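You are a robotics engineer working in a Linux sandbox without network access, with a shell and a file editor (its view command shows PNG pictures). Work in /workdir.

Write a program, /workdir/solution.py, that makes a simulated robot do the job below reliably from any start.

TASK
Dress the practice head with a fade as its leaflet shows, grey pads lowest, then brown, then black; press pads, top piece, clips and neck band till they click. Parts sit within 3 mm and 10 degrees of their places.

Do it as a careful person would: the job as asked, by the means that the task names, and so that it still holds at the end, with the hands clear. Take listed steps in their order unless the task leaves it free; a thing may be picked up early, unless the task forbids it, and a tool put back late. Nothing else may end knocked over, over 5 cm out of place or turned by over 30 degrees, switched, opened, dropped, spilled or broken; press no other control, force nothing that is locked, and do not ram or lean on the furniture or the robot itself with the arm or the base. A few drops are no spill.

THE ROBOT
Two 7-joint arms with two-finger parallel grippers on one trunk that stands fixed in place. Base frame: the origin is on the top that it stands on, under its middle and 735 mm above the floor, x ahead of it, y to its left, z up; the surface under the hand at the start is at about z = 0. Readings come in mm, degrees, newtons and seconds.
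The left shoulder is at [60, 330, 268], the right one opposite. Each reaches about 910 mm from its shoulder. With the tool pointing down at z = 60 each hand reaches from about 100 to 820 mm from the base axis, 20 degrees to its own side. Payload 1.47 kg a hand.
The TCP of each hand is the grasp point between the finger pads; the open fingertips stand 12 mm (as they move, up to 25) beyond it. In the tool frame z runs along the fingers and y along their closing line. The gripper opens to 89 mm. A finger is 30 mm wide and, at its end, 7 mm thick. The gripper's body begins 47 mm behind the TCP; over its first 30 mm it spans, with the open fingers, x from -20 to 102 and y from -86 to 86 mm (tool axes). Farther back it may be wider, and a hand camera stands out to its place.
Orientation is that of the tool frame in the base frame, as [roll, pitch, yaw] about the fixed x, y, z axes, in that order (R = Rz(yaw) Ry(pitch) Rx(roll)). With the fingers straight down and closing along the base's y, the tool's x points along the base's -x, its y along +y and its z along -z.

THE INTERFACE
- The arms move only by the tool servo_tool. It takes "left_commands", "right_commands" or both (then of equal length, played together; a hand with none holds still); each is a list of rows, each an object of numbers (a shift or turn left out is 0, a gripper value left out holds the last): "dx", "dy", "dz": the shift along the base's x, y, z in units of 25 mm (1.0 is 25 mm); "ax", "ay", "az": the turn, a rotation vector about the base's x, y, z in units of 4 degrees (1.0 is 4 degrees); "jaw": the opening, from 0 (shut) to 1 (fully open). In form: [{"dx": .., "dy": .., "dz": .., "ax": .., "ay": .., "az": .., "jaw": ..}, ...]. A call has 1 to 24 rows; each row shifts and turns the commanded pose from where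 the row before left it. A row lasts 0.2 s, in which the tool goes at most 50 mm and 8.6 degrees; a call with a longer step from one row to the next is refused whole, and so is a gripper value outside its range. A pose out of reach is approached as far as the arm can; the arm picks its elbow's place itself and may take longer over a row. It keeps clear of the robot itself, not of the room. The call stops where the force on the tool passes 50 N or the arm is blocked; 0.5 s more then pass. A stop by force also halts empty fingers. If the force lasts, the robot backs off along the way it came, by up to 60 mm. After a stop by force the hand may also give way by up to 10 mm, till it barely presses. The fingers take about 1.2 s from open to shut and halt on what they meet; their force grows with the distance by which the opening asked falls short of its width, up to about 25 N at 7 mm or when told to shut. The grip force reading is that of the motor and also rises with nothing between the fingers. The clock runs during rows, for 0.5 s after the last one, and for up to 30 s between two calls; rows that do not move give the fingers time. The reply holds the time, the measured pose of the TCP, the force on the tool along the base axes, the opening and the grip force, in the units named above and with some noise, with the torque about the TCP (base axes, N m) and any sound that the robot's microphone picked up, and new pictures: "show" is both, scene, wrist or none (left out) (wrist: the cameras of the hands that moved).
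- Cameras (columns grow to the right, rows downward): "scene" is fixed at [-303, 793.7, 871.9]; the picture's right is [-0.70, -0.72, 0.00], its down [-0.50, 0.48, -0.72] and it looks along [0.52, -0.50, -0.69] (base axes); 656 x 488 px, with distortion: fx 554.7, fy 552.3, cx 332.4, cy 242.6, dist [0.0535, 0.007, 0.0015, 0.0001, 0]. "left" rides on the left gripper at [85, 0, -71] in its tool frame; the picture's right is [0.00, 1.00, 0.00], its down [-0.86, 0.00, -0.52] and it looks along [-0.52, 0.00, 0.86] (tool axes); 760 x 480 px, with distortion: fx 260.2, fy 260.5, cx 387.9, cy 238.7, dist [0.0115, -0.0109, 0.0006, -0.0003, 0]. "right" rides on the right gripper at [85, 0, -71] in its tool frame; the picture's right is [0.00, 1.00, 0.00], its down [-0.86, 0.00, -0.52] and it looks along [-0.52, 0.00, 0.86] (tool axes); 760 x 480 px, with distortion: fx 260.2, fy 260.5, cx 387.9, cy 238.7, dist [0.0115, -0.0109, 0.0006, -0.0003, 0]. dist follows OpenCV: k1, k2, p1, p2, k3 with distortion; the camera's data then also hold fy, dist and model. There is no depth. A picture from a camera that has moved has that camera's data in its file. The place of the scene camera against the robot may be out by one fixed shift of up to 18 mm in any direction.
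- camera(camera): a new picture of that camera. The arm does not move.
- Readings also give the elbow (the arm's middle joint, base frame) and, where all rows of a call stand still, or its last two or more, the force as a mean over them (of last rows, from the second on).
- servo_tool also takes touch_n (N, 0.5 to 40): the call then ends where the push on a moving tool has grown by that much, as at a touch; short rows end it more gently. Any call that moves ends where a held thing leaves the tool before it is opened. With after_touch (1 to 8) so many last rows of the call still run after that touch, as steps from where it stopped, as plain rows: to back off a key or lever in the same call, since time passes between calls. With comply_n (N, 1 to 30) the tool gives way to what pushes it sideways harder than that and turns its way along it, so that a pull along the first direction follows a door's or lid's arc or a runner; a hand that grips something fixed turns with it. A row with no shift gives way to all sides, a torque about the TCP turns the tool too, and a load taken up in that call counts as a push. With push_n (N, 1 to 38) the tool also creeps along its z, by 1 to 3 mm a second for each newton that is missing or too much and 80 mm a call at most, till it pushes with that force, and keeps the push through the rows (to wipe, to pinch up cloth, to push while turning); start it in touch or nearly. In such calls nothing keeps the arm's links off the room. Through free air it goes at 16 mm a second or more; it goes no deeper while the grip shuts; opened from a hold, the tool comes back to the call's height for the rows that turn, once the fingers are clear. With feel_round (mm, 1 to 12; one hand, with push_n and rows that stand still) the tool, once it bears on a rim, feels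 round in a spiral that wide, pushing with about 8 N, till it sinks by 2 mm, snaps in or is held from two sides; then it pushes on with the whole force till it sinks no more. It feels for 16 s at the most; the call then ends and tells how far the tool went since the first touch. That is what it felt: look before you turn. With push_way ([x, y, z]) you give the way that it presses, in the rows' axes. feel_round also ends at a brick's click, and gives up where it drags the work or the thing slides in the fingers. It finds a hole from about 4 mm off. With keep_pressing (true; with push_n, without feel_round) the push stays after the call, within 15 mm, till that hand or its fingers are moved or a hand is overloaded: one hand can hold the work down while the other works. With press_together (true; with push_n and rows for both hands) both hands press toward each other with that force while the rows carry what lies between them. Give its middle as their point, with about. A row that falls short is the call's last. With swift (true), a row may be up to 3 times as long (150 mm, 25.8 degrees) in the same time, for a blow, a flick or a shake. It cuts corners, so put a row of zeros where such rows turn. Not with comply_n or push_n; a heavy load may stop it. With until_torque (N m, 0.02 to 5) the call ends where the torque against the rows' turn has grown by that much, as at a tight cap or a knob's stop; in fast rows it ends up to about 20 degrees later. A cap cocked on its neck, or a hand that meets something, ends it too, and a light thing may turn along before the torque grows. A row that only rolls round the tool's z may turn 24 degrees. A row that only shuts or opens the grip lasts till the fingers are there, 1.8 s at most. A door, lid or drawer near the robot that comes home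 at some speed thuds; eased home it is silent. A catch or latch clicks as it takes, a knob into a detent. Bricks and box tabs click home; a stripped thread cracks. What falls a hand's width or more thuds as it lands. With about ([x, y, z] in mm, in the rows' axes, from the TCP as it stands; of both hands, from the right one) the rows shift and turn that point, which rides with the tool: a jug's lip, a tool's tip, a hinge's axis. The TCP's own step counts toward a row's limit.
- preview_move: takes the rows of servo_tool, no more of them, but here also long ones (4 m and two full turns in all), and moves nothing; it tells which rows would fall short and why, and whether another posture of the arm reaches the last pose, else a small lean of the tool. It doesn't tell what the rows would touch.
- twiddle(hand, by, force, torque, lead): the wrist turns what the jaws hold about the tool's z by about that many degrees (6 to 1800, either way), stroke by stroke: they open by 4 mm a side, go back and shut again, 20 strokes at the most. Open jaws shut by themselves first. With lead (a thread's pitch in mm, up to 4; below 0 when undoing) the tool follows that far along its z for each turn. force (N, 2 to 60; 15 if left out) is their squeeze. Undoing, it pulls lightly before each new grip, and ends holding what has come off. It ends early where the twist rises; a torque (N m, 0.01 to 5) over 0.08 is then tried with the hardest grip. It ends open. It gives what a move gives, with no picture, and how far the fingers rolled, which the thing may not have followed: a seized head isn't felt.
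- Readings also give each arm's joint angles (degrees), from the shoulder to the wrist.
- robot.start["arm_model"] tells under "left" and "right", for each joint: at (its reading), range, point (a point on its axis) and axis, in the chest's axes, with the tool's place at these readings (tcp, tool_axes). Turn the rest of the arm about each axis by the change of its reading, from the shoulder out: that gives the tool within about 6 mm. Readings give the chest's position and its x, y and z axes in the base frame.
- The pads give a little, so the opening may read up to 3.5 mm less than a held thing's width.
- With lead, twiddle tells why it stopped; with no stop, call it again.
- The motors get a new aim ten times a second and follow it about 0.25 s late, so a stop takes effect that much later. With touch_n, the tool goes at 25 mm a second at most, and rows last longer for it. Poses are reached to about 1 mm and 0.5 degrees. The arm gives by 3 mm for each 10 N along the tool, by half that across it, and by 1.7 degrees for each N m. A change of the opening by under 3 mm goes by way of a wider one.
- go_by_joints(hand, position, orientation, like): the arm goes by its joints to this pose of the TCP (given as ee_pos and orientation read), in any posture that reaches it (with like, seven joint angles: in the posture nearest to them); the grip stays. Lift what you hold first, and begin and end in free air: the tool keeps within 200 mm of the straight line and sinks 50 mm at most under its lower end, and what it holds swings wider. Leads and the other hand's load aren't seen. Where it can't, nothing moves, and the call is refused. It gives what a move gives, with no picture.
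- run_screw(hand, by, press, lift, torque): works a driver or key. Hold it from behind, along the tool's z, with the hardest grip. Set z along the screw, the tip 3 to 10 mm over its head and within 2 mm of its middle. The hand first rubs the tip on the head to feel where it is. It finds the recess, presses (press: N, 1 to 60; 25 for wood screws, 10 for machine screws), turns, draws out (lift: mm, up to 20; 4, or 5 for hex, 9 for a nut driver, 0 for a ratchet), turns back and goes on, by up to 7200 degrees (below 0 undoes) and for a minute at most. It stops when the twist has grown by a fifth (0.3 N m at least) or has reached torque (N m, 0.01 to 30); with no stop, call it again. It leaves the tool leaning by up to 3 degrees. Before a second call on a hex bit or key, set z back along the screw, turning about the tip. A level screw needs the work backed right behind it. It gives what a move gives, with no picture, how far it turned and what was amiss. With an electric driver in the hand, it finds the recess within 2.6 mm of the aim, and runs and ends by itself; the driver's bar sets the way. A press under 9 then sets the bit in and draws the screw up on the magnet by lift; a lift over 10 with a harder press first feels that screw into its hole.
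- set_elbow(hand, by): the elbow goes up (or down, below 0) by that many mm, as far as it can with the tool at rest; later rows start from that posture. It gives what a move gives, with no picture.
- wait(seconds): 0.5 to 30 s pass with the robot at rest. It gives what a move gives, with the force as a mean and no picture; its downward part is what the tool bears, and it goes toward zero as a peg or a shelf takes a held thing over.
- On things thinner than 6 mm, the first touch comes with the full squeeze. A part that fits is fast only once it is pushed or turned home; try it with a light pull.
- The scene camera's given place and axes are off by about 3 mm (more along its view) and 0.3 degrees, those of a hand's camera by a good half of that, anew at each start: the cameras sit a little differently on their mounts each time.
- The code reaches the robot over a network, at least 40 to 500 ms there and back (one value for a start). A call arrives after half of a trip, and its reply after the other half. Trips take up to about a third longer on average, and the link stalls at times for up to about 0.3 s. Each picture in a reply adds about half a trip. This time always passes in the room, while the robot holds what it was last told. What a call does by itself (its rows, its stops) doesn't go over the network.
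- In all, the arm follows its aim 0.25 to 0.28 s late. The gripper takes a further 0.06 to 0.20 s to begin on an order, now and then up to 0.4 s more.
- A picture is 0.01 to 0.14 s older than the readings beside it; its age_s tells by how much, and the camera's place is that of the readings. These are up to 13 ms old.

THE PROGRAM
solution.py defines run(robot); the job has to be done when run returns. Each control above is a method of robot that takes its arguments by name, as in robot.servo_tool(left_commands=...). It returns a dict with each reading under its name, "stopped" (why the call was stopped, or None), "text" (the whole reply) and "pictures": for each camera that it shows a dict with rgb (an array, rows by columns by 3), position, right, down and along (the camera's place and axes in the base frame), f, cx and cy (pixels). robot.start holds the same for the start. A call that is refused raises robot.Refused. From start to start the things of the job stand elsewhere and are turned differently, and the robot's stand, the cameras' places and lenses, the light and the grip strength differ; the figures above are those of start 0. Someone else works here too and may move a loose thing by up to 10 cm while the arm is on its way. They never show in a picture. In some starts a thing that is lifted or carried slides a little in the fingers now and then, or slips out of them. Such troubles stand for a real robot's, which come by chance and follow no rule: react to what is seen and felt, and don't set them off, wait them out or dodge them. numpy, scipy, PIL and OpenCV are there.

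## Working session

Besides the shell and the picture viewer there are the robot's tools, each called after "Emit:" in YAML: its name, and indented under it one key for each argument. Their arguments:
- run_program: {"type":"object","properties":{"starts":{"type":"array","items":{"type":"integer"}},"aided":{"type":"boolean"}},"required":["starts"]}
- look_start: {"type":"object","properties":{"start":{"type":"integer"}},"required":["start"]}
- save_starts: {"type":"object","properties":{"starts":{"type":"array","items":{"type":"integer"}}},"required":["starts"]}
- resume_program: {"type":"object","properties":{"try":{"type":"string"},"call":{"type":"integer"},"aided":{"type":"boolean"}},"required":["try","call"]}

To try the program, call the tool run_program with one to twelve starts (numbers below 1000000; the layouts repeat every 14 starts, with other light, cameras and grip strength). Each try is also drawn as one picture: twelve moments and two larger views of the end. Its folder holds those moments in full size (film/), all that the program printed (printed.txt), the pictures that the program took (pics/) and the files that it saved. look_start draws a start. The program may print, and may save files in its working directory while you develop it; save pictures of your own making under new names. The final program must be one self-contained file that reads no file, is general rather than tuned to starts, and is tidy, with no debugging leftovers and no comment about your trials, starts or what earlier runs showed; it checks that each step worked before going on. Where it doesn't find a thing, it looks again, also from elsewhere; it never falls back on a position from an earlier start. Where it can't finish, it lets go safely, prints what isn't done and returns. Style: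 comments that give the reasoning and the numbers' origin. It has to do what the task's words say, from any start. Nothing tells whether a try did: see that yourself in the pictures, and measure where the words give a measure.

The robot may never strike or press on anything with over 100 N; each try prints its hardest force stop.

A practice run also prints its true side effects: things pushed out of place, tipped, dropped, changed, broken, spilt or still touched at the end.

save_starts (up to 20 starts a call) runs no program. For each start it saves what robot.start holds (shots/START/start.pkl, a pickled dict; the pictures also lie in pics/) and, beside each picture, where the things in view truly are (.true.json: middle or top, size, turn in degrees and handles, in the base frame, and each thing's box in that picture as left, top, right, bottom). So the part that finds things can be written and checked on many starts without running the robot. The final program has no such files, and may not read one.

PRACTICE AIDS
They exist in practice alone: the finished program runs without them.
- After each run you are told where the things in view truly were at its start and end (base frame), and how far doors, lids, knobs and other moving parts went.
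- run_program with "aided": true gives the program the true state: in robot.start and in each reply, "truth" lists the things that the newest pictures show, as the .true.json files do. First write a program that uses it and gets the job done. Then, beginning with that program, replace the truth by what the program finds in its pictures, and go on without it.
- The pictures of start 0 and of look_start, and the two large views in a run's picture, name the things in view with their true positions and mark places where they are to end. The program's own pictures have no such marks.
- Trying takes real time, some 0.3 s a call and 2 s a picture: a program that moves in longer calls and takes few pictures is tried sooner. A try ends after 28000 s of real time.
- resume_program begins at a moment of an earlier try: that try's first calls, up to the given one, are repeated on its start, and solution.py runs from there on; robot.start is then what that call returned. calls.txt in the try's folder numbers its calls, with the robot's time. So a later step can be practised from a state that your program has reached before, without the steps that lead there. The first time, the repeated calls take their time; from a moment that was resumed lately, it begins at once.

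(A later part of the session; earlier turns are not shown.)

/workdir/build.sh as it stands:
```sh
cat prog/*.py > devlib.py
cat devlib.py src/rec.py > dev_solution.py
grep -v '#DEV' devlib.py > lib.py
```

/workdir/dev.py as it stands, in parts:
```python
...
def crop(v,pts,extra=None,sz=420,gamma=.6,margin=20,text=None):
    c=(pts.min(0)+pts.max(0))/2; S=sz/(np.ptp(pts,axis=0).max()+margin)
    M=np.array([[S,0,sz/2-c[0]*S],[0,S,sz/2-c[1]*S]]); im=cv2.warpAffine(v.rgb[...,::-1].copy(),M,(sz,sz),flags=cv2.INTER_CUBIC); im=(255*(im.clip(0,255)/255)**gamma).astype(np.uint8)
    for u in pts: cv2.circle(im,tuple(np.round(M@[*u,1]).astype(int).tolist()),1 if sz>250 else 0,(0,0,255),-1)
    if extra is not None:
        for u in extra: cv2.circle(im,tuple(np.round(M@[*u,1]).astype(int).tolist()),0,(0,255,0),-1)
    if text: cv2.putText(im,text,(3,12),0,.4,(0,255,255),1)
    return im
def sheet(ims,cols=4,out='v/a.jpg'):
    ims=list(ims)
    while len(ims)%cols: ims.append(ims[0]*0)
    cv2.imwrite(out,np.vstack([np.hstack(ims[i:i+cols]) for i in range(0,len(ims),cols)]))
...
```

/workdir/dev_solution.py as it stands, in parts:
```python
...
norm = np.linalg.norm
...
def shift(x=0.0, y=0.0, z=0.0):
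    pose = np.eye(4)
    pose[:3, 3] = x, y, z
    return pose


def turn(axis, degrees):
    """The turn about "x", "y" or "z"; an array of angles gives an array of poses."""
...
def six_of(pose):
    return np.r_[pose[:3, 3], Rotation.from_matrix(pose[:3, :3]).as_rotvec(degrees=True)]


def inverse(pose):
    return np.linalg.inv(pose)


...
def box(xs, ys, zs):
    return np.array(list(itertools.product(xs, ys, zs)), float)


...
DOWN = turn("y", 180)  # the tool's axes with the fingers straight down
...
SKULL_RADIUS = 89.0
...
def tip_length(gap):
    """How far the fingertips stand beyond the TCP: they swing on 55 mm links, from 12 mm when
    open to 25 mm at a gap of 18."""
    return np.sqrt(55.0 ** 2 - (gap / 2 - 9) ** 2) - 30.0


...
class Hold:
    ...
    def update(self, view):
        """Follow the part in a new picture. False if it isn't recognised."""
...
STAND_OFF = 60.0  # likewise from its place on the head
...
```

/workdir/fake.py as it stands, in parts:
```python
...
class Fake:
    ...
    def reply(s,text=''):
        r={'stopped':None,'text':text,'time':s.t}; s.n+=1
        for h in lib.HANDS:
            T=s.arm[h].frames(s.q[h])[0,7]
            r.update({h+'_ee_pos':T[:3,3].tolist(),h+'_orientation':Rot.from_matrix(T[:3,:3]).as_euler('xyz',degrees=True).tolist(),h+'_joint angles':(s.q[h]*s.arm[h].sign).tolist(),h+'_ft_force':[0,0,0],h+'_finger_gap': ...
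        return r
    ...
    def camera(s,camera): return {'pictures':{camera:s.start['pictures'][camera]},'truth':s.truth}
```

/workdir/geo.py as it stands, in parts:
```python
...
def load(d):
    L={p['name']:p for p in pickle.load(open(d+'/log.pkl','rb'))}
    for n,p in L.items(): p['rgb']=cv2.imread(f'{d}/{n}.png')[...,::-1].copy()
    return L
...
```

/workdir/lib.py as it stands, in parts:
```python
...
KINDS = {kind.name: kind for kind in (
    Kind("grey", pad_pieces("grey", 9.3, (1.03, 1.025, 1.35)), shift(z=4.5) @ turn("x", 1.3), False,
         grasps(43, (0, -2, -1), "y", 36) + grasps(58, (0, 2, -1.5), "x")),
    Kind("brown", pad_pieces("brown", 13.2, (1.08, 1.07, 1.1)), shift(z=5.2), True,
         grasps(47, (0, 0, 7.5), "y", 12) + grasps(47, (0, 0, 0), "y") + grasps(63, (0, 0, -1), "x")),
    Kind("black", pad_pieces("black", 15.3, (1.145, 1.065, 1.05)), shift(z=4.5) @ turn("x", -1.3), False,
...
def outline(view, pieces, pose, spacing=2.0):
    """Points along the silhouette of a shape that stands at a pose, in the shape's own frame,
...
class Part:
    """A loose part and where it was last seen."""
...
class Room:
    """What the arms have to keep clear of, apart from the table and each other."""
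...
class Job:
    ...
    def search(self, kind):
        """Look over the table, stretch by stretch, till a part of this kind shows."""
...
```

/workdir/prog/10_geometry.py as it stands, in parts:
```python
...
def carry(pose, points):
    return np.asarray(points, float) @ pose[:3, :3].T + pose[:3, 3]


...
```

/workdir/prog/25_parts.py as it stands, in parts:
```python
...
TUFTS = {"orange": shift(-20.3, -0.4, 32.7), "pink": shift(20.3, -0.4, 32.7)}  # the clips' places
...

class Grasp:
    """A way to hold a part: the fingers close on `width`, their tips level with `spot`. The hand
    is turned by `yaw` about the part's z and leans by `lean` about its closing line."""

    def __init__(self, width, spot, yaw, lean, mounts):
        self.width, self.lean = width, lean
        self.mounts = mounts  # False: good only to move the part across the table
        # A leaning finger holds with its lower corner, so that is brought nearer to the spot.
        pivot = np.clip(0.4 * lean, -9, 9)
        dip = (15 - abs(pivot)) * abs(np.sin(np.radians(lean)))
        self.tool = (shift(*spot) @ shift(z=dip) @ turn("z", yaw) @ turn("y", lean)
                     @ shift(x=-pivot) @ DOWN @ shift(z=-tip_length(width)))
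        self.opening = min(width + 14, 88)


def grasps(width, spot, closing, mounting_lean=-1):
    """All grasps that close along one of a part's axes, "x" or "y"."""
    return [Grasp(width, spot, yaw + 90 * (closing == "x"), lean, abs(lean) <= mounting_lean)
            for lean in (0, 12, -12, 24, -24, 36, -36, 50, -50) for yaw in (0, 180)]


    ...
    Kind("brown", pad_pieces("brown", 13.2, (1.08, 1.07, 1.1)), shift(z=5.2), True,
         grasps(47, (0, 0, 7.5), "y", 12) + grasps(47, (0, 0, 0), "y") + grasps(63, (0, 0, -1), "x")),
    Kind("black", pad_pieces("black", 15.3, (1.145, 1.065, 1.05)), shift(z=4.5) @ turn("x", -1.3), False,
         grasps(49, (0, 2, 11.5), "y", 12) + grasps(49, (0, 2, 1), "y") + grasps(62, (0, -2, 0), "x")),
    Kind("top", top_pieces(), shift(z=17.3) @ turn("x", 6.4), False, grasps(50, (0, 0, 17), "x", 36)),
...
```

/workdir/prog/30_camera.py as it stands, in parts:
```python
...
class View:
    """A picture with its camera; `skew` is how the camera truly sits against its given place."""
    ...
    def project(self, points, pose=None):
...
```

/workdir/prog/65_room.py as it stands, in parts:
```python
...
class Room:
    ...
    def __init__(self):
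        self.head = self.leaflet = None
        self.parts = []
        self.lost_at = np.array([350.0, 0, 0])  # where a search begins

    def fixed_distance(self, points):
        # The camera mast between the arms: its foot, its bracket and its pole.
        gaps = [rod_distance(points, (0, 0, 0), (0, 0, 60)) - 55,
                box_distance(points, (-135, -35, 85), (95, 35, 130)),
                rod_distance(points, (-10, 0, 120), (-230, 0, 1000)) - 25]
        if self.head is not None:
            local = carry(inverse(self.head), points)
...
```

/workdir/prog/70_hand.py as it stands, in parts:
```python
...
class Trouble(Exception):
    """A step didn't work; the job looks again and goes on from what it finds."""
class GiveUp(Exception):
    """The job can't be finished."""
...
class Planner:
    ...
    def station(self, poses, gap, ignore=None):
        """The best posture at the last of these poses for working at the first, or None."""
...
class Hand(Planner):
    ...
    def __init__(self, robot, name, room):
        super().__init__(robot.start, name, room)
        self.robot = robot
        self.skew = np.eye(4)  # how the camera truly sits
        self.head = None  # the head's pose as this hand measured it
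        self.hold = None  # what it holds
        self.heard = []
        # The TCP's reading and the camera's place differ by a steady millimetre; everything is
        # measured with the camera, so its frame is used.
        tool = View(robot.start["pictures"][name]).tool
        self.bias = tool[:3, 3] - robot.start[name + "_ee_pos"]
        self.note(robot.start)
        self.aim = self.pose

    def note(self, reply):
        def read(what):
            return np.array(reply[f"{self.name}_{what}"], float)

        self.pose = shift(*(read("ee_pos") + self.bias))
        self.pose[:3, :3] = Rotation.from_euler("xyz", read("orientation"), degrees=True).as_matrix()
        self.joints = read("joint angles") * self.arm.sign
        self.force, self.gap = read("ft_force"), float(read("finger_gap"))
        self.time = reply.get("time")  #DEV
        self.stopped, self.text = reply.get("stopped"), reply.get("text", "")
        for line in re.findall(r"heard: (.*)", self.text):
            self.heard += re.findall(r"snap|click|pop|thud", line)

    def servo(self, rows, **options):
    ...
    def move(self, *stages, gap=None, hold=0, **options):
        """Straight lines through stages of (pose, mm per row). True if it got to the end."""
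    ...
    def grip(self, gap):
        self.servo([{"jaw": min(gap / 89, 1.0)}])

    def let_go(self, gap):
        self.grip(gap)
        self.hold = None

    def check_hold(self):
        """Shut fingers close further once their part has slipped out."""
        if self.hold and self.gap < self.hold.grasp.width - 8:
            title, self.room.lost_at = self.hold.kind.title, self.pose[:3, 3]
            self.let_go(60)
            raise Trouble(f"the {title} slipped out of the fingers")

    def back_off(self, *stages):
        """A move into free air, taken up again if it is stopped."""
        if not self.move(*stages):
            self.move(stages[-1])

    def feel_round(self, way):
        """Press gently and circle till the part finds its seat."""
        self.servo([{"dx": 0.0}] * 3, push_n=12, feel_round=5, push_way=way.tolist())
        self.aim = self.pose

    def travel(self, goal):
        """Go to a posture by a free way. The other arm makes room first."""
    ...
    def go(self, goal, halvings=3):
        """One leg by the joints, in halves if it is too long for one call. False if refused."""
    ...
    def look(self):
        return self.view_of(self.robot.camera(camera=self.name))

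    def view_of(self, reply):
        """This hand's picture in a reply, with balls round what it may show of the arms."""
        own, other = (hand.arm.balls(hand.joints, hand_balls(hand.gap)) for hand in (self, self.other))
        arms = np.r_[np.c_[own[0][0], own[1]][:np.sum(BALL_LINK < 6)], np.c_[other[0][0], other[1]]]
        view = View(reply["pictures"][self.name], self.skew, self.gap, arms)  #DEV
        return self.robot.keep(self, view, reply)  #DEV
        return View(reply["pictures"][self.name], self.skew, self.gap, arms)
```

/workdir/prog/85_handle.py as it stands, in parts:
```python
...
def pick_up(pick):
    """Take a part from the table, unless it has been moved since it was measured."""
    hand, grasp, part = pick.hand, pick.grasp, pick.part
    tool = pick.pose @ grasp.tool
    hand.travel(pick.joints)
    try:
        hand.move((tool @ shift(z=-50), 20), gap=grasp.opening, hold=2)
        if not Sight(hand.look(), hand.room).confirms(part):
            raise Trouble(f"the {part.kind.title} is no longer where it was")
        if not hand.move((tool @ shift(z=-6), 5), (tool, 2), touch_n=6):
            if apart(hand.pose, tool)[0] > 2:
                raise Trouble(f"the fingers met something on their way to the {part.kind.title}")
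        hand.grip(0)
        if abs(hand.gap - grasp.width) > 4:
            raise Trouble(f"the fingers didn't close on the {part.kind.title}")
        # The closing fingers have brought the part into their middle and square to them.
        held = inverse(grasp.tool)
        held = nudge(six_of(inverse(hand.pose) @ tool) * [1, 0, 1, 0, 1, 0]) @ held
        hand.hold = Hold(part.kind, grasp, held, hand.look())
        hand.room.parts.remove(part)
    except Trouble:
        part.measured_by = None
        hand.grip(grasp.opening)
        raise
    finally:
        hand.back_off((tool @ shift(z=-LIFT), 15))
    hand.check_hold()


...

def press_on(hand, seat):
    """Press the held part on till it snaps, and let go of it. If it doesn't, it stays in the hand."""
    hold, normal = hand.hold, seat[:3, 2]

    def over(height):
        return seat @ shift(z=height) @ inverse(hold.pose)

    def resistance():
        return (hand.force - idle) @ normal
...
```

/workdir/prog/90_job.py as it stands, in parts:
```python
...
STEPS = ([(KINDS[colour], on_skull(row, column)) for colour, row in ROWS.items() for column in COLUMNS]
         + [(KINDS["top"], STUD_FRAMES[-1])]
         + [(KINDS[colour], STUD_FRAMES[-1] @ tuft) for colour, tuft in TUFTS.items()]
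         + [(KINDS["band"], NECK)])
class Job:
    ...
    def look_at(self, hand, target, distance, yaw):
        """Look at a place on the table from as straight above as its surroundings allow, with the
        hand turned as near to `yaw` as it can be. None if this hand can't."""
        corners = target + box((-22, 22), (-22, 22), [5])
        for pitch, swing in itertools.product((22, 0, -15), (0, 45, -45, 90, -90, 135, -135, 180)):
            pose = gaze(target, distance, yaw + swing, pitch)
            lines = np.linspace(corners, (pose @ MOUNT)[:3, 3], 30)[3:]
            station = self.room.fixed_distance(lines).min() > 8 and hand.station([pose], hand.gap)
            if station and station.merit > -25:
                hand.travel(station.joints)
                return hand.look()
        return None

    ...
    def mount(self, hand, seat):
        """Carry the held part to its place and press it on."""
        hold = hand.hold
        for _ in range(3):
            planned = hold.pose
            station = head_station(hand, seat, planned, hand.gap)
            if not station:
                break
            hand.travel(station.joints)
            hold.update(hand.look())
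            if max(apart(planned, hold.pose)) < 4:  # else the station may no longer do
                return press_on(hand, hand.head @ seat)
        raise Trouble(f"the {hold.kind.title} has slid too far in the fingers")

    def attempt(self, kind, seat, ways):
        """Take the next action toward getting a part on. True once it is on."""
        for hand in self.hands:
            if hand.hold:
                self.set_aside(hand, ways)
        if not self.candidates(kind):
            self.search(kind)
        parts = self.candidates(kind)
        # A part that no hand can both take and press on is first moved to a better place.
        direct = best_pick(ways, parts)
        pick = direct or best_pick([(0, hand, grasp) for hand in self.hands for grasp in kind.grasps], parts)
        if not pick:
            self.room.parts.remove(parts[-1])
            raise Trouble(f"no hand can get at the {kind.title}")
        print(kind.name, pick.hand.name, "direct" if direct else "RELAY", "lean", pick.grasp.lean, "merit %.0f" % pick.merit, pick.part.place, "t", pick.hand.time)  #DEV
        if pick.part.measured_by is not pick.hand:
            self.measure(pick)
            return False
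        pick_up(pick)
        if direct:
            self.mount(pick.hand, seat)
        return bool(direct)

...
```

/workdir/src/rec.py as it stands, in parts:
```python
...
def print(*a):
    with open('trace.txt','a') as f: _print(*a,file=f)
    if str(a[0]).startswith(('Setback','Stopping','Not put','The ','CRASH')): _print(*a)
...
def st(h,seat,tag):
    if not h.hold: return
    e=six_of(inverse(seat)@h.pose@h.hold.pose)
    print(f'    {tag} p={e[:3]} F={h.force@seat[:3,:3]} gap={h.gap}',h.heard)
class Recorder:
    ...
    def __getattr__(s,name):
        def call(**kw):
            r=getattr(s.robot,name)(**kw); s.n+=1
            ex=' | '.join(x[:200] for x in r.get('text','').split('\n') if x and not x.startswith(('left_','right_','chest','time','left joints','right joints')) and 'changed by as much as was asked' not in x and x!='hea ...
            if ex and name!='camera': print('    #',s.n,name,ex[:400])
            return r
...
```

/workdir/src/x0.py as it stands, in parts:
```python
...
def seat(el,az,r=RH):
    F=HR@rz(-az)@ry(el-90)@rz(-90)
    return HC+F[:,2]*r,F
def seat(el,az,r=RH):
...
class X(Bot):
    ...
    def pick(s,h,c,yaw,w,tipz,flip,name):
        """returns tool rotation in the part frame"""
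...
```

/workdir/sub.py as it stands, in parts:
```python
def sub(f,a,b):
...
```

```bash
cd /workdir; cat runs/010_start0/trace.txt | cut -c1-220
```

```text
left 4 [374.3 144.8   0.1  -0.    0.   -0.1] [ 0.1 -0.7  1.3  0.  -0.  -0. ] 0.95
right 3 [375.2 144.9   0.3  -0.    0.    0.1] [-1.   0.5 -2.8  0.1  0.   0. ] 0.87
head [374.3 144.8   0.1  -0.    0.   -0.1] leaflet [ 502.3 -133.2    0.     0.     0.    -0.1] parts 13
grey left direct lean -36 merit -57 [185.4 599.3   7.9] t 23.4
  seen [186.  597.6   7.9] -143 ov 0.91 fit 0.86 lead 0.28 moved 2 1 ERR [ 1.  -0.5] 0
grey left direct lean -36 merit -49 [186.  597.6   7.9] t 62.8
    near p=[-0.6  0.  12.4] F=[-0.7 -0.9  0.6] gap=43.2 []
    touch p=[-0.5 -0.2  0.3] F=[-0.2  0.2  0.6] gap=43.2 ['snap']
grey right direct lean 0 merit -21 [ 449.8 -236.2    7.9] t 58.4
  seen [ 450.9 -234.5    7.9] -28 ov 0.86 fit 0.89 lead 0.29 moved 2 2 ERR [ 0.1 -0.7] -0
grey right direct lean 0 merit -13 [ 450.9 -234.5    7.9] t 111.0
    near p=[ 0.2 -0.7 12.9] F=[-0.4 -0.6 -0.4] gap=42.9 []
    touch p=[-0.9  0.3 -0.2] F=[-4.5  1.2 -2.7] gap=42.9 ['snap']
grey left direct lean 0 merit -24 [246.3 390.    7.9] t 104.1
  seen [246.4 389.8   7.9] 170 ov 0.88 fit 0.87 lead 0.33 moved 0 1 ERR [0.5 0. ] 0
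grey left direct lean 0 merit -17 [246.4 389.8   7.9] t 153.9
    near p=[-0.3  1.1 11.8] F=[ 0.4 -0.3 -0.3] gap=42.6 []
    touch p=[0.5 0.2 5.2] F=[-0.3  0.   0.1] gap=42.6 []
    step p=[ 0.4 -0.   5. ] F=[-2.5  0.2  3.2] gap=42.6 []
    step p=[0.  0.1 2.7] F=[-2.6 -2.   0.3] gap=42.6 []
    step p=[-0.   0.2  1.6] F=[-2.2 -1.1  1.5] gap=42.6 []
    step p=[0.  0.1 1.1] F=[-2.2  0.3  3.1] gap=42.6 []
    step p=[-0.2 -0.3  0.3] F=[-4.2 -0.7  4.9] gap=42.6 ['snap']
brown left direct lean 0 merit -16 [363.5 537.9  10.1] t 194.2
  seen [363.5 537.6  10.1] 25 ov 0.92 fit 0.66 lead 1.00 moved 0 1 ERR [-0.6 -0.1] 0
brown left direct lean 0 merit -9 [363.5 537.6  10.1] t 199.8
    near p=[-0.9  0.  11.7] F=[ 0.3 -0.4  0.2] gap=46.9 []
    touch p=[-1.2 -0.3  0.1] F=[-2.6  1.  -1.2] gap=46.9 ['snap']
brown right direct lean 12 merit -30 [370.8 -20.2  10.1] t 150.2
  seen [373.1 -21.8  10.1] 26 ov 0.87 fit 0.59 lead 1.00 moved 3 3 ERR [0.2 0.1] 180
brown right direct lean 12 merit -23 [373.1 -21.8  10.1] t 245.8
  slid [ 0.6 -0.2 -0.9 -0.4 -0.6 -0.6] 0.35 141_mount
  slid [ 2.7  0.   0.6 -0.  -9.5 -0.5] 0.35 143_press_on
    near p=[ 0.8 -0.8 12.2] F=[ 0.5  0.3 -0.2] gap=47.1 []
    touch p=[-0.   0.4 -0.2] F=[0.1 0.7 1.2] gap=47.1 ['snap']
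brown left RELAY lean 50 merit -41 [270.3 250.3  10.1] t 238.9
  seen [269.6 249.8  10.1] 158 ov 0.88 fit 0.65 lead 1.00 moved 1 1 ERR [0.8 1.6] 0
brown left RELAY lean 50 merit -34 [269.6 249.8  10.1] t 287.2
  aside -21.0 [240.  -70.    5.2  -0.   -0.  -90. ]
brown left direct lean 0 merit -13 [240.  -70.   10.1] t 320.0
  seen [238.9 -70.1  10.1] 89 ov 0.85 fit 0.53 lead 1.00 moved 1 179 ERR [-0.1  1.1] -1
brown left direct lean 0 merit -5 [238.9 -70.1  10.1] t 322.3
    near p=[-0.4 -0.5 11.4] F=[-1.  -0.2  0.6] gap=47.0 []
    touch p=[ 0.   0.  -0.2] F=[-0.2  0.1 -1.3] gap=47.0 ['snap']
black left direct lean 0 merit -16 [333.7 419.8  10.7] t 344.9
  seen [332.8 421.1  10.7] -107 ov 0.85 fit 0.55 lead 0.15 moved 2 1 ERR [ 0.5 -2. ] -1
black left direct lean 0 merit -9 [332.8 421.1  10.7] t 350.2
    near p=[ 1.  -0.3 11.5] F=[-0.3  0.1 -0.3] gap=48.2 []
    touch p=[ 0.1 -0.5  1.1] F=[-1.   1.   0.8] gap=48.2 []
    step p=[-0.  -0.7  0.1] F=[-1.   1.   1.1] gap=48.2 []
    step p=[-0.1  0.1 -0. ] F=[-0.9 -1.1  3.3] gap=48.2 ['snap']
black left direct lean 0 merit -22 [134.1 475.7  10.7] t 376.7
  seen [133.9 475.9  10.7] -55 ov 0.82 fit 0.43 lead 0.10 moved 0 1 ERR [-0.8  0.6] 0
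black left direct lean 0 merit -14 [133.9 475.9  10.7] t 382.1
  slid [ 0.8 -0.5 -0.6 -0.5 -0.4 -0.2] 0.35 221_mount
  slid [ 1.7 -0.8 -1.5 -0.6 -1.1  0.2] 0.45 223_press_on
    near p=[ 0.9 -1.1 12.1] F=[ 0.3  0.1 -0.8] gap=48.3 []
    touch p=[-0.5 -0.1  0.2] F=[ 0.4 -0.1  0.8] gap=48.3 []
    step p=[-0.6 -0.   0.2] F=[-1.2  1.3  1.8] gap=48.3 []
    step p=[-0.6  0.   0.2] F=[-0.2 -1.5  5. ] gap=48.3 []
    step p=[-0.6 -0.   0.1] F=[-0.8 -5.1  8.5] gap=48.3 []
    step p=[-0.7  0.   0.1] F=[-2.5 -2.4  9. ] gap=48.3 []
    step p=[-0.6  0.   0. ] F=[-3.4 -3.6 11.8] gap=48.3 []
    # 230 servo_tool the left tool went since the first touch: [-0.2, 0.1, 0.0] | stopped in row 3 (left hand): it sank and bears again, or is held from two sides; the commanded pose is now the measured one
    feel p=[-0.7 -0.2 -0. ] F=[0.1 0.1 0.8] gap=48.3 []
Setback: the black pad didn't snap on.
  aside -11.0 [241.3 -71.3   4.5  -1.2  -0.5  45. ]
POSTURE [-28.5   1.1 -37.6 133.8   1.9  44.1  67.6] [-51.3   0.9 -14.7 134.    0.9  44.   68.4]
  slid [-0.8 -0.5  0.7 -0.7  0.7 -0.6] 0.35 234_put_down
black left direct lean 0 merit -12 [240.  -70.   10.7] t 433.4
  seen [240.4 -69.4  10.7] 42 ov 0.86 fit 0.51 lead 0.20 moved 1 3 ERR [-1.5  0.9] -3
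black left direct lean 0 merit -4 [240.4 -69.4  10.7] t 435.8
    near p=[-0.4 -0.3 11.2] F=[-0.5 -0.4  0.4] gap=48.5 []
    touch p=[-0.6  0.1  4.3] F=[-1.4  0.2 -0.9] gap=48.5 []
    step p=[-0.5  0.   3.8] F=[-2.7  1.   0.8] gap=48.5 []
    step p=[-0.5 -0.   2.4] F=[-0.1  0.2  0.6] gap=48.5 []
    step p=[-0.7 -0.1  1.2] F=[-1.  -0.1 -0.2] gap=48.5 []
    step p=[-0.7 -0.1  0.7] F=[-1.2  0.7  1.9] gap=48.5 []
    step p=[-0.4  0.1  0.4] F=[-2.8  0.6  4. ] gap=48.5 []
    step p=[-0.3  0.1  0.3] F=[-3.2 -0.1  6.3] gap=48.5 ['snap']
    # 260 servo_tool heard: pop
Setback: the black pad came off again.
black left direct lean -12 merit -36 [121.  -56.   10.7] t 469.9
  seen [120.9 -55.7  10.7] -82 ov 0.88 fit 0.56 lead 0.13 moved 0 3 ERR [-0.5 -0.9] 2
black left direct lean -12 merit -28 [120.9 -55.7  10.7] t 476.7
Setback: the fingers didn't close on the black pad.
black left direct lean -12 merit -36 [120.9 -55.7  10.7] t 495.9
  seen [127.2 -55.9  10.7] -82 ov 0.88 fit 0.47 lead 0.19 moved 6 1 ERR [-0.2 -0.6] 0
black left direct lean -12 merit -23 [127.2 -55.9  10.7] t 500.7
Setback: the fingers didn't close on the black pad.
black left direct lean -12 merit -31 [127.2 -55.9  10.7] t 518.3
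  seen [131.6 -56.7  10.7] -81 ov 0.89 fit 0.43 lead 0.15 moved 4 1 ERR [-0.7 -2.2] -1
black left direct lean -12 merit -19 [131.6 -56.7  10.7] t 522.1
    # 295 servo_tool stopped in row 5 (left hand): the held thing left the tool; the commanded pose is now the measured one
Setback: the black pad slipped out of the fingers.
black left RELAY lean -36 merit -30 [115.7 -47.4  10.7] t 544.5
  seen [113.  -50.1  10.7] -16 ov 0.85 fit 0.52 lead 0.10 moved 4 1 ERR [-1.6 -1.5] 1
black left RELAY lean -36 merit -22 [113.  -50.1  10.7] t 564.1
  aside -17.0 [ 220.  -108.1    4.5   -0.    -2.   180. ]
  slid [-2.5  0.1 -0.4 -0.1  0.8  0. ] 0.67 320_put_down
black left direct lean 0 merit -12 [ 220.  -110.    10.7] t 590.5
  seen [ 217.7 -109.6   10.7] 179 ov 0.90 fit 0.73 lead 0.36 moved 2 1 ERR [ 1.3 -0.2] -0
black left direct lean 0 merit -5 [ 217.7 -109.6   10.7] t 593.7
  slid [-3.1  0.5 -2.8  0.8  3.2  0.8] 0.25 336_mount
  slid [ 1.   0.7  2.4  0.9  3.6 -1.5] 0.0 338_press_on
    near p=[ 1.2  0.3 18.9] F=[-1.5 -3.7 10.9] gap=48.4 ['snap']
    touch p=[ 1.5  0.2 18.9] F=[0.3 0.1 0.9] gap=48.4 ['snap']
Stopping: no black pad is to be seen.
Not put on: black pad, top piece, orange clip, pink clip, neck band.
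```

```bash
cd /workdir && cat >> dev.py <<'EOF'
import glob
def run_dir(n): return glob.glob('/workdir/runs/%03d_*'%int(n))[0]
def views(n,only=''):
    d=run_dir(n); out={}
    for P in pickle.load(open(d+'/log.pkl','rb')):
        if re.search(only,P['name']):
            P['rgb']=cv2.imread(f"{d}/{P['name']}.png")[...,::-1].copy(); v=View(P,P['skew'],P['gap'],P['arms']); v.P=P; v.tag=P['name']; out[P['name']]=v
    return out
def room_of(v):
    r=Room(); r.head,r.leaflet=v.P['head'],v.P['leaflet']; r.parts=[Part(KINDS[n],p) for n,p in v.P['parts']]; return r
def drawn(u,kind,pose,sz=250,text=None,margin=20):
    return crop(u,u.project(carry(pose,outline(u,kind.pieces,pose,3)[0])),sz=sz,text=text or u.tag,margin=margin)
EOF
python3 - <<'EOF'
from dev import *
V=views(10); ims=[]
for n in ('141_mount','221_mount','336_mount','320_put_down'):
    v=V[n]; k,first,pose,ref=v.P['hold']; nx=[x for x in V if x>n][0]
    for u in (V[ref],v,V[nx]): ims.append(drawn(u,KINDS[k],u.tool@first,330))
sheet(ims,3)
EOF
```

```text
(no output)
```

View /workdir/v/a.jpg

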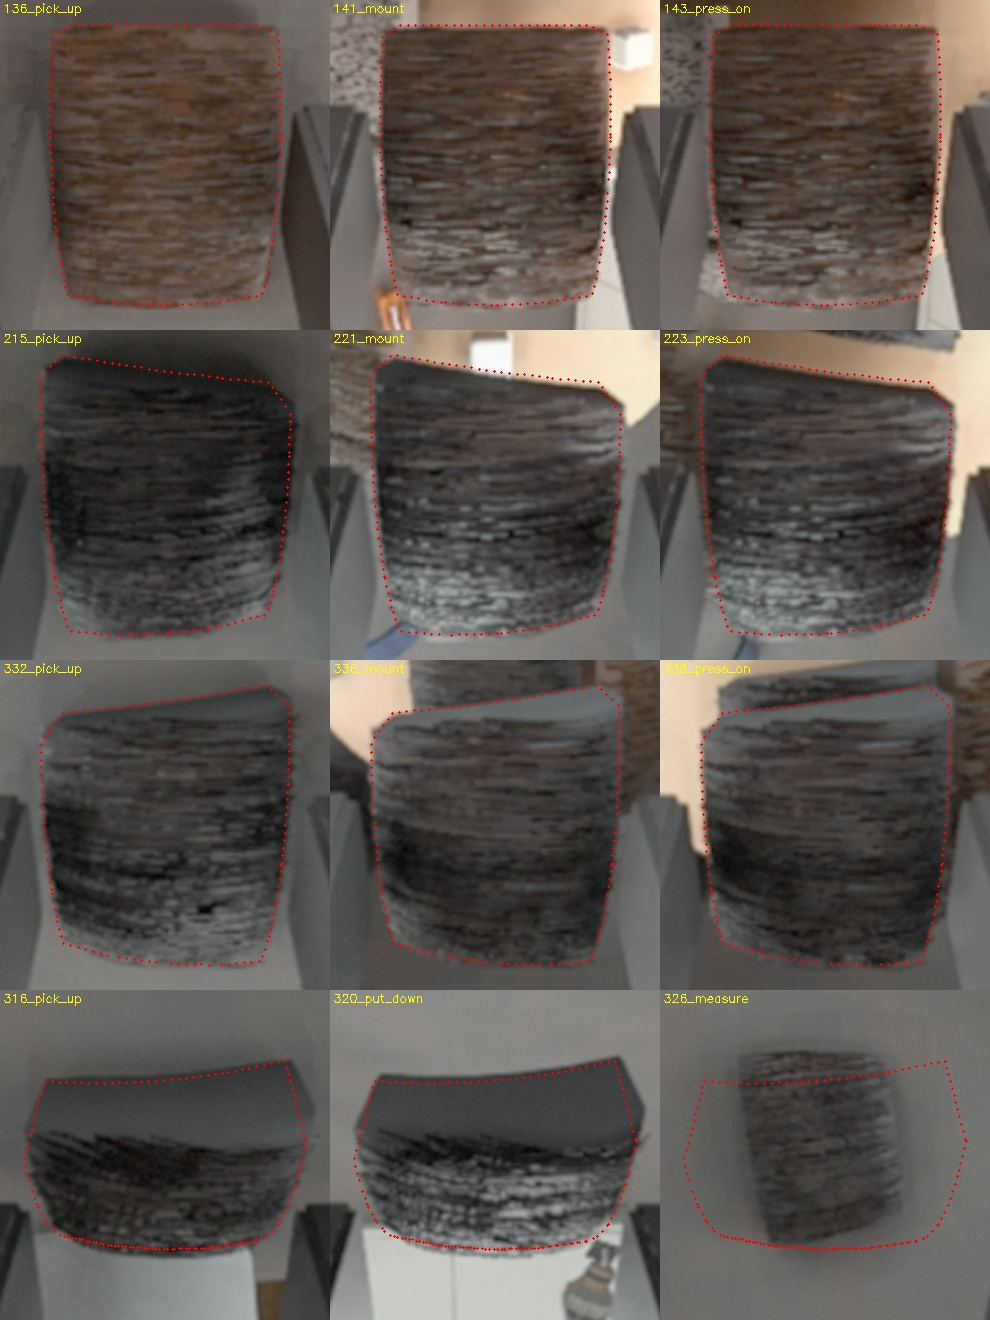

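```bash
cd /workdir && python3 - <<'EOF'
from sub import sub
f='prog/25_parts.py'
s=open(f).read()
i=s.index('class Grasp:'); j=s.index('def grasps(')
s=s[:i]+'''class Grasp:
    """A way to hold a part: the fingers close on `width`, their tips level with `spot`. The hand
    is turned by `yaw` about the part's z and leans by `lean` about its closing line."""

    def __init__(self, width, spot, yaw, lean, mounts=False):
        self.width, self.yaw, self.lean = width, yaw, lean
        self.mounts = mounts  # False: good only to move the part across the table
        # A leaning finger holds with its lower corner, so that is brought nearer to the spot.
        pivot = np.clip(0.4 * lean, -9, 9)
        dip = (15 - abs(pivot)) * abs(np.sin(np.radians(lean)))
        self.tool = (shift(*spot) @ shift(z=dip) @ turn("z", yaw) @ turn("y", lean)
                     @ shift(x=-pivot) @ DOWN @ shift(z=-tip_length(width)))
        self.opening = min(width + 14, 88)


'''+s[j:]
s=s.replace('grasps(47, (0, 0, 7.5), "y", 12)','grasps(47, (0, 0, 5), "y", 12)').replace('grasps(49, (0, 2, 11.5), "y", 12)','grasps(49, (0, 2, 9), "y", 12)')
open(f,'w').write(s)
f='prog/85_handle.py'
s=open(f).read()
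s=s[:s.index('def press_on')]+'''def push_to(hand, goal, normal, limit):
    """Move slowly toward a pose till something snaps or resists with `limit` newtons, and ease
    off. Gives how far short of the pose the hand is."""
    idle, fast = hand.force, hand.room.fast

    def short():
        return (hand.pose - goal)[:3, 3] @ normal

    hand.move((goal, 1.2), touch_n=4)
    for _ in range(12):
        print(f"    push {short():.1f} {((hand.force - idle) @ normal):.1f}N fast {hand.room.fast}", six_of(inverse(goal) @ hand.pose)[:2], (hand.force - idle) @ goal[:3, :2])  #DEV
        if hand.room.fast > fast or (hand.force - idle) @ normal > limit or short() < 0.8:
            break
        hand.move((shift(*-1.2 * normal) @ hand.aim, 2), hold=2)
    if (hand.force - idle) @ normal > 5:
        hand.move((shift(*-normal) @ hand.pose, 2))
    return short()


# How far from the skull's middle the fingertips must stay beside a pad: at the skin, or at the
# top of the row below. A finger that opens while it bears on that row would tear it off.
SHOULDERS = {"grey": SKULL_RADIUS, "brown": 100.8, "black": 104.7}


def set_on(hand, seat):
    """Put the held part on its stud and push it as far as the fingers may go. If it doesn't find
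    its stud, it stays in the hand."""
    hold, normal = hand.hold, seat[:3, 2]

    def over(height):
        return seat @ shift(z=height) @ inverse(hold.pose)

    # A stud touches its socket's rim 8 mm before it is home; a clip's teeth are 13 mm long.
    near = 22 if hold.kind.name in TUFTS else 12
    try:
        hand.move((over(STAND_OFF), 15), (over(40), 15))
        if not hand.move((over(near + 4), 5), (over(near), 2), hold=1, touch_n=10):
            hand.check_hold()
            raise Trouble(f"the {hold.kind.title} met something on its way to its place")
        hold.update(hand.look())
        hand.move((over(near), 2), hold=2)
        tips = np.reshape(np.linspace(*box((-15, 15), (-hand.gap / 2, hand.gap / 2), [tip_length(hand.gap)]).reshape(2, 2, 3), 7), (-1, 3))
        lowest = norm(carry(shift(z=SKULL_RADIUS) @ inverse(hold.pose), tips), axis=1).min()
        stop = SHOULDERS.get(hold.kind.name, 0) - lowest
        stop = stop if stop > 0.5 else -3.0
        # The socket's chamfer leads the stud in with some 5 N; more means it stands on the rim.
        if stop + push_to(hand, over(stop), normal, 10) > max(stop, 3) + 1.5:
            hand.check_hold()
            hand.feel_round(-normal)
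            st(hand, seat, "feel")  #DEV
        hand.check_hold()
        if (inverse(seat) @ hand.pose @ hold.pose)[2, 3] > max(stop, 3) + 1.5:
            raise Trouble(f"the {hold.kind.title} didn't find its place")
        hand.let_go(hand.gap + 9)
    except Trouble:
        hand.back_off((shift(*15 * normal) @ hand.pose, 5), (over(STAND_OFF), 15))
        raise


def press_home(hand, kind, seat, grasp):
    """Press on a part with the fingertips, the hand turned as for this grasp. Gives how far above
    its place the part then is: far below zero if it isn't there."""
    gap = 33 if kind.name == "top" else 4  # the top piece is pressed by its two tufts
    tool = seat @ Grasp(gap, (0, 0, kind.high[2]), grasp.yaw, grasp.lean).tool
    normal = seat[:3, 2]
    hand.move((shift(*10 * normal) @ hand.aim, 5), (shift(*12 * normal) @ tool, 5))
    hand.grip(gap)
    height = push_to(hand, shift(*-6 * normal) @ tool, normal, 18) - 6
    hand.back_off((shift(*12 * normal) @ tool, 5))
    return height
'''
open(f,'w').write(s)
f='prog/70_hand.py'
sub(f,'''        self.heard = []
''','')
sub(f,'''        for line in re.findall(r"heard: (.*)", self.text):
            self.heard += re.findall(r"snap|click|pop|thud", line)
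''','''        self.room.listen(reply)
''')
sub(f,'''        return self.view_of(self.robot.camera(camera=self.name))''','''        reply = self.robot.camera(camera=self.name)
        self.room.listen(reply)
        return self.view_of(reply)''')
sub('prog/65_room.py','''  # where a search begins
''','''  # where a search begins
        self.fast = 0  # how many parts are latched on the head

    def listen(self, reply):
        """A part snaps as it latches and pops as it comes loose."""
        sounds = " ".join(re.findall(r"heard: (.*)", reply.get("text", "")))
        self.fast += len(re.findall(r"snap|click", sounds)) - sounds.count("pop")
''')
f='prog/90_job.py'
sub(f,'''                return press_on(hand, hand.head @ seat)
''','''                return self.fasten(hand, hand.head @ seat)
''')
sub(f,'''    def attempt(self''','''    def fasten(self, hand, seat):
        hold, away = hand.hold, hand.aim
        wanted = len(STEPS) - len(self.steps) + 1
        set_on(hand, seat)
        if self.room.fast < wanted:
            height = press_home(hand, hold.kind, seat, hold.grasp)
            print("   home", round(height, 1))  #DEV
        hand.back_off((shift(*15 * seat[:3, 2]) @ hand.aim, 5), (away, 15))
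        if self.room.fast < wanted:
            raise GiveUp("no snap")

    def attempt(self''')
sub(f,'''hand.station([pose], hand.gap)
            if station and station.merit > -25:
                hand.travel(station.joints)
''','''hand.station([pose], 88)
            if station and station.merit > -25:
                hand.travel(station.joints)
                hand.grip(88)  # open fingers hide least
''')
sub('prog/85_handle.py','''    hand.travel(pick.joints)
    try:
        hand.move((tool @ shift(z=-50), 20), gap''','''    hand.grip(min(hand.gap, grasp.opening))
    hand.travel(pick.joints)
    try:
        hand.move((tool @ shift(z=-50), 20), gap''')
sub('src/rec.py',"if ex and name!='camera':","if ex and (name!='camera' or 'heard' in ex):")
EOF
sh build.sh; cp dev_solution.py solution.py; python3 -c "import solution, lib"
```

```text
(no output)
```

Emit:
run_program:
  starts: [0,1,2,3]
  aided: true

```text
start 0: the program ran to its end; ended at 703 s after 428 calls; force stops 0; side effects: none; picture: runs/011_start0/film.png
truly, at the start (base frame, mm): stubble pad middle [247.0, 390.0, 7.0], turned 170.0 degrees; stubble pad middle [187.0, 598.0, 7.0], turned -143.0 degrees; stubble pad middle [451.0, -234.0, 7.0], turned -28.0 degrees; short hair pad middle [271.0, 251.0, 10.0], turned 158.0 degrees; short hair pad middle [364.0, 538.0, 10.0], turned 25.0 degrees; short hair pad middle [373.0, -22.0, 10.0], turned -154.0 degrees; long hair pad middle [134.0, 475.0, 11.0], turned -55.0 degrees; long hair pad middle [335.0, 421.0, 11.0], turned -106.0 degrees; long hair pad middle [122.0, -56.0, 11.0], turned -84.0 degrees; top hair piece middle [493.0, 365.0, 24.0], turned -105.0 degrees; orange claw clip middle [351.0, -125.0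, 15.0], turned 6.0 degrees; pink claw clip middle [214.0, 34.0, 15.0], turned -72.0 degrees; neck band middle [256.0, -229.0, 28.0], turned 18.0 degrees; practice head leaflet middle [601.0, -138.0, 133.0], turned -90.0 degrees
truly, at the end (base frame, mm): stubble pad middle [312.0, 95.0, 178.0], turned -74.0 degrees; stubble pad middle [312.0, 195.0, 178.0], turned -107.0 degrees; stubble pad middle [305.0, 145.0, 194.0], turned -90.0 degrees; short hair pad middle [348.0, 88.0, 203.0], turned 106.0 degrees; short hair pad middle [347.0, 202.0, 203.0], turned 74.0 degrees; short hair pad middle [340.0, 145.0, 221.0], turned -90.0 degrees; long hair pad middle [386.0, 145.0, 230.0], turned -89.0 degrees; long hair pad middle [392.0, 197.0, 213.0], turned -107.0 degrees; long hair pad middle [392.0, 94.0, 213.0], turned -74.0 degrees; top hair piece middle [450.0, 145.0, 192.0], turned -90.0 degrees; orange claw clip middle [458.0, 165.0, 227.0], turned 90.0 degrees; pink claw clip middle [458.0, 125.0, 227.0], turned -90.0 degrees; neck band middle [266.0, 145.0, 117.0], turned 90.0 degrees
The head is dressed.

start 1: the program ran to its end; ended at 18 s after 10 calls; force stops 0; side effects: none; picture: runs/011_start1/film.png
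truly, at the start (base frame, mm): stubble pad middle [77.0, 528.0, 7.0], turned -11.0 degrees; stubble pad middle [28.0, 636.0, 7.0], turned -161.0 degrees; stubble pad middle [402.0, 238.0, 7.0], turned -172.0 degrees; short hair pad middle [413.0, 845.0, 10.0], turned 95.0 degrees; short hair pad middle [254.0, 595.0, 10.0], turned 118.0 degrees; short hair pad middle [319.0, 323.0, 10.0], turned 17.0 degrees; long hair pad middle [257.0, 833.0, 11.0], turned -66.0 degrees; long hair pad middle [342.0, 700.0, 11.0], turned -124.0 degrees; long hair pad middle [292.0, 137.0, 11.0], turned -99.0 degrees; top hair piece middle [472.0, 556.0, 24.0], turned -81.0 degrees; orange claw clip middle [428.0, 314.0, 15.0], turned 116.0 degrees; pink claw clip middle [408.0, 163.0, 15.0], turned 35.0 degrees; neck band middle [132.0, 158.0, 28.0], turned 147.0 degrees; practice head leaflet middle [581.0, 112.0, 133.0], turned -93.0 degrees; clipper motor middle [340.0, -177.0, 9.0], turned -98.0 degrees; hanging loop middle [255.0, -186.0, 5.0], turned -90.0 degrees
truly, at the end (base frame, mm): stubble pad middle [77.0, 528.0, 7.0], turned -11.0 degrees; stubble pad middle [28.0, 636.0, 7.0], turned -161.0 degrees; stubble pad middle [402.0, 238.0, 7.0], turned -172.0 degrees; short hair pad middle [413.0, 845.0, 10.0], turned 95.0 degrees; short hair pad middle [254.0, 595.0, 10.0], turned 118.0 degrees; short hair pad middle [319.0, 323.0, 10.0], turned 17.0 degrees; long hair pad middle [257.0, 833.0, 11.0], turned -66.0 degrees; long hair pad middle [342.0, 700.0, 11.0], turned -124.0 degrees; long hair pad middle [292.0, 137.0, 11.0], turned -99.0 degrees; top hair piece middle [472.0, 556.0, 24.0], turned -81.0 degrees; orange claw clip middle [428.0, 314.0, 15.0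], turned 116.0 degrees; pink claw clip middle [408.0, 163.0, 15.0], turned 35.0 degrees; neck band middle [132.0, 158.0, 28.0], turned 147.0 degrees
CRASH Traceback (most recent call last):
  File "solution.py", line 1678, in run
    try: _run(robot)
         ~~~~^^^^^^^
  File "solution.py", line 1632, in run
    job.survey()
    ~~~~~~~~~~^^
  File "solution.py", line 1450, in survey
    views += self.calibrate(hand)
             ~~~~~~~~~~~~~~^^^^^^
  File "solution.py", line 1468, in calibrate
    hand.head, hand.skew, share = measure_head(views, self.room.head)
                                  ~~~~~~~~~~~~^^^^^^^^^^^^^^^^^^^^^^^
  File "solution.py", line 502, in measure_head
    values = adjust(misses, values, spread, reach / 5)
  File "solution.py", line 443, in adjust
    now = misses(values)
  File "solution.py", line 499, in misses
    return np.concatenate([e.misses(head @ nudge(trial), e.view.given @ nudge(trial[6:]))
           ~~~~~~~~~~~~~~^^^^^^^^^^^^^^^^^^^^^^^^^^^^^^^^^^^^^^^^^^^^^^^^^^^^^^^^^^^^^^^^
                           for e in edges])
                           ^^^^^^^^^^^^^^^^
ValueError: need at least one array to concatenate

start 2: the program ran to its end; ended at 823 s after 478 calls; force stops 0; side effects: none; picture: runs/011_start2/film.png
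truly, at the start (base frame, mm): stubble pad middle [85.0, 159.0, 7.0], turned 25.0 degrees; stubble pad middle [388.0, 425.0, 7.0], turned -44.0 degrees; stubble pad middle [411.0, -175.0, 7.0], turned -101.0 degrees; short hair pad middle [112.0, 470.0, 10.0], turned 63.0 degrees; short hair pad middle [230.0, 154.0, 10.0], turned -83.0 degrees; short hair pad middle [140.0, 23.0, 10.0], turned -76.0 degrees; long hair pad middle [268.0, 335.0, 11.0], turned -82.0 degrees; long hair pad middle [319.0, 167.0, 11.0], turned -101.0 degrees; long hair pad middle [167.0, -196.0, 11.0], turned -89.0 degrees; top hair piece middle [458.0, 232.0, 24.0], turned -86.0 degrees; orange claw clip middle [502.0, 107.0, 15.0], turned 158.0 degrees; pink claw clip middle [372.0, -72.0, 15.0], turned -48.0 degrees; neck band middle [440.0, -287.0, 28.0], turned -50.0 degrees
truly, at the end (base frame, mm): stubble pad middle [312.0, -5.0, 178.0], turned -73.0 degrees; stubble pad middle [312.0, 95.0, 178.0], turned -106.0 degrees; stubble pad middle [305.0, 45.0, 194.0], turned -90.0 degrees; short hair pad middle [340.0, 45.0, 221.0], turned -89.0 degrees; short hair pad middle [348.0, 102.0, 203.0], turned 73.0 degrees; short hair pad middle [348.0, -12.0, 203.0], turned 107.0 degrees; long hair pad middle [392.0, 97.0, 213.0], turned -107.0 degrees; long hair pad middle [392.0, -7.0, 213.0], turned -73.0 degrees; long hair pad middle [386.0, 45.0, 230.0], turned -90.0 degrees; top hair piece middle [450.0, 45.0, 192.0], turned -90.0 degrees; orange claw clip middle [458.0, 65.0, 227.0], turned -91.0 degrees; pink claw clip middle [372.0, -72.0, 15.0], turned -48.0 degrees; neck band middle [440.0, -287.0, 28.0], turned -50.0 degrees
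Setback: the orange clip is no longer where it was.
Setback: the orange clip is no longer where it was.
Setback: the pink clip is no longer where it was.
Setback: the pink clip is no longer where it was.
Setback: the pink clip is no longer where it was.
Setback: the pink clip is no longer where it was.
Setback: the pink clip is no longer where it was.
Setback: the pink clip is no longer where it was.
Setback: the pink clip is no longer where it was.
Stopping: dev.
Not put on: pink clip, neck band.

start 3: the program ran to its end; ended at 709 s after 360 calls; force stops 0; side effects: none; picture: runs/011_start3/film.png
truly, at the start (base frame, mm): stubble pad middle [145.0, 168.0, 7.0], turned 84.0 degrees; stubble pad middle [484.0, 368.0, 7.0], turned 179.0 degrees; short hair pad middle [273.0, 245.0, 10.0], turned -75.0 degrees; short hair pad middle [378.0, 178.0, 10.0], turned -111.0 degrees; short hair pad middle [194.0, -104.0, 10.0], turned 91.0 degrees; long hair pad middle [329.0, 377.0, 11.0], turned -65.0 degrees; long hair pad middle [397.0, 276.0, 11.0], turned -76.0 degrees; long hair pad middle [279.0, -289.0, 11.0], turned -78.0 degrees; top hair piece middle [529.0, 225.0, 24.0], turned -72.0 degrees; orange claw clip middle [374.0, -309.0, 15.0], turned 84.0 degrees; pink claw clip middle [305.0, -371.0, 15.0], turned 102.0 degrees; neck band middle [554.0, 83.0, 28.0], turned -32.0 degrees
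truly, at the end (base frame, mm): stubble pad middle [305.0, -5.0, 194.0], turned -90.0 degrees; stubble pad middle [312.0, 45.0, 178.0], turned -106.0 degrees; stubble pad middle [312.0, -55.0, 178.0], turned -74.0 degrees; short hair pad middle [348.0, 52.0, 203.0], turned 74.0 degrees; short hair pad middle [340.0, -5.0, 221.0], turned 90.0 degrees; short hair pad middle [210.0, -211.0, 10.0], turned 62.0 degrees; long hair pad middle [329.0, 377.0, 11.0], turned -65.0 degrees; long hair pad middle [397.0, 276.0, 11.0], turned -76.0 degrees; long hair pad middle [279.0, -293.0, 11.0], turned -74.0 degrees; top hair piece middle [529.0, 225.0, 24.0], turned -72.0 degrees; orange claw clip middle [374.0, -309.0, 15.0], turned 84.0 degrees; pink claw clip middle [305.0, -371.0, 15.0], turned 102.0 degrees; neck band middle [554.0, 83.0, 28.0], turned -32.0 degrees
Setback: no free way for the right arm.
Setback: the grey pad slipped out of the fingers.
Setback: the grey pad didn't show clearly where it was expected.
Setback: the brown pad slipped out of the fingers.
Stopping: no snap.
Not put on: brown pad, black pad, black pad, black pad, top piece, orange clip, pink clip, neck band.
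```

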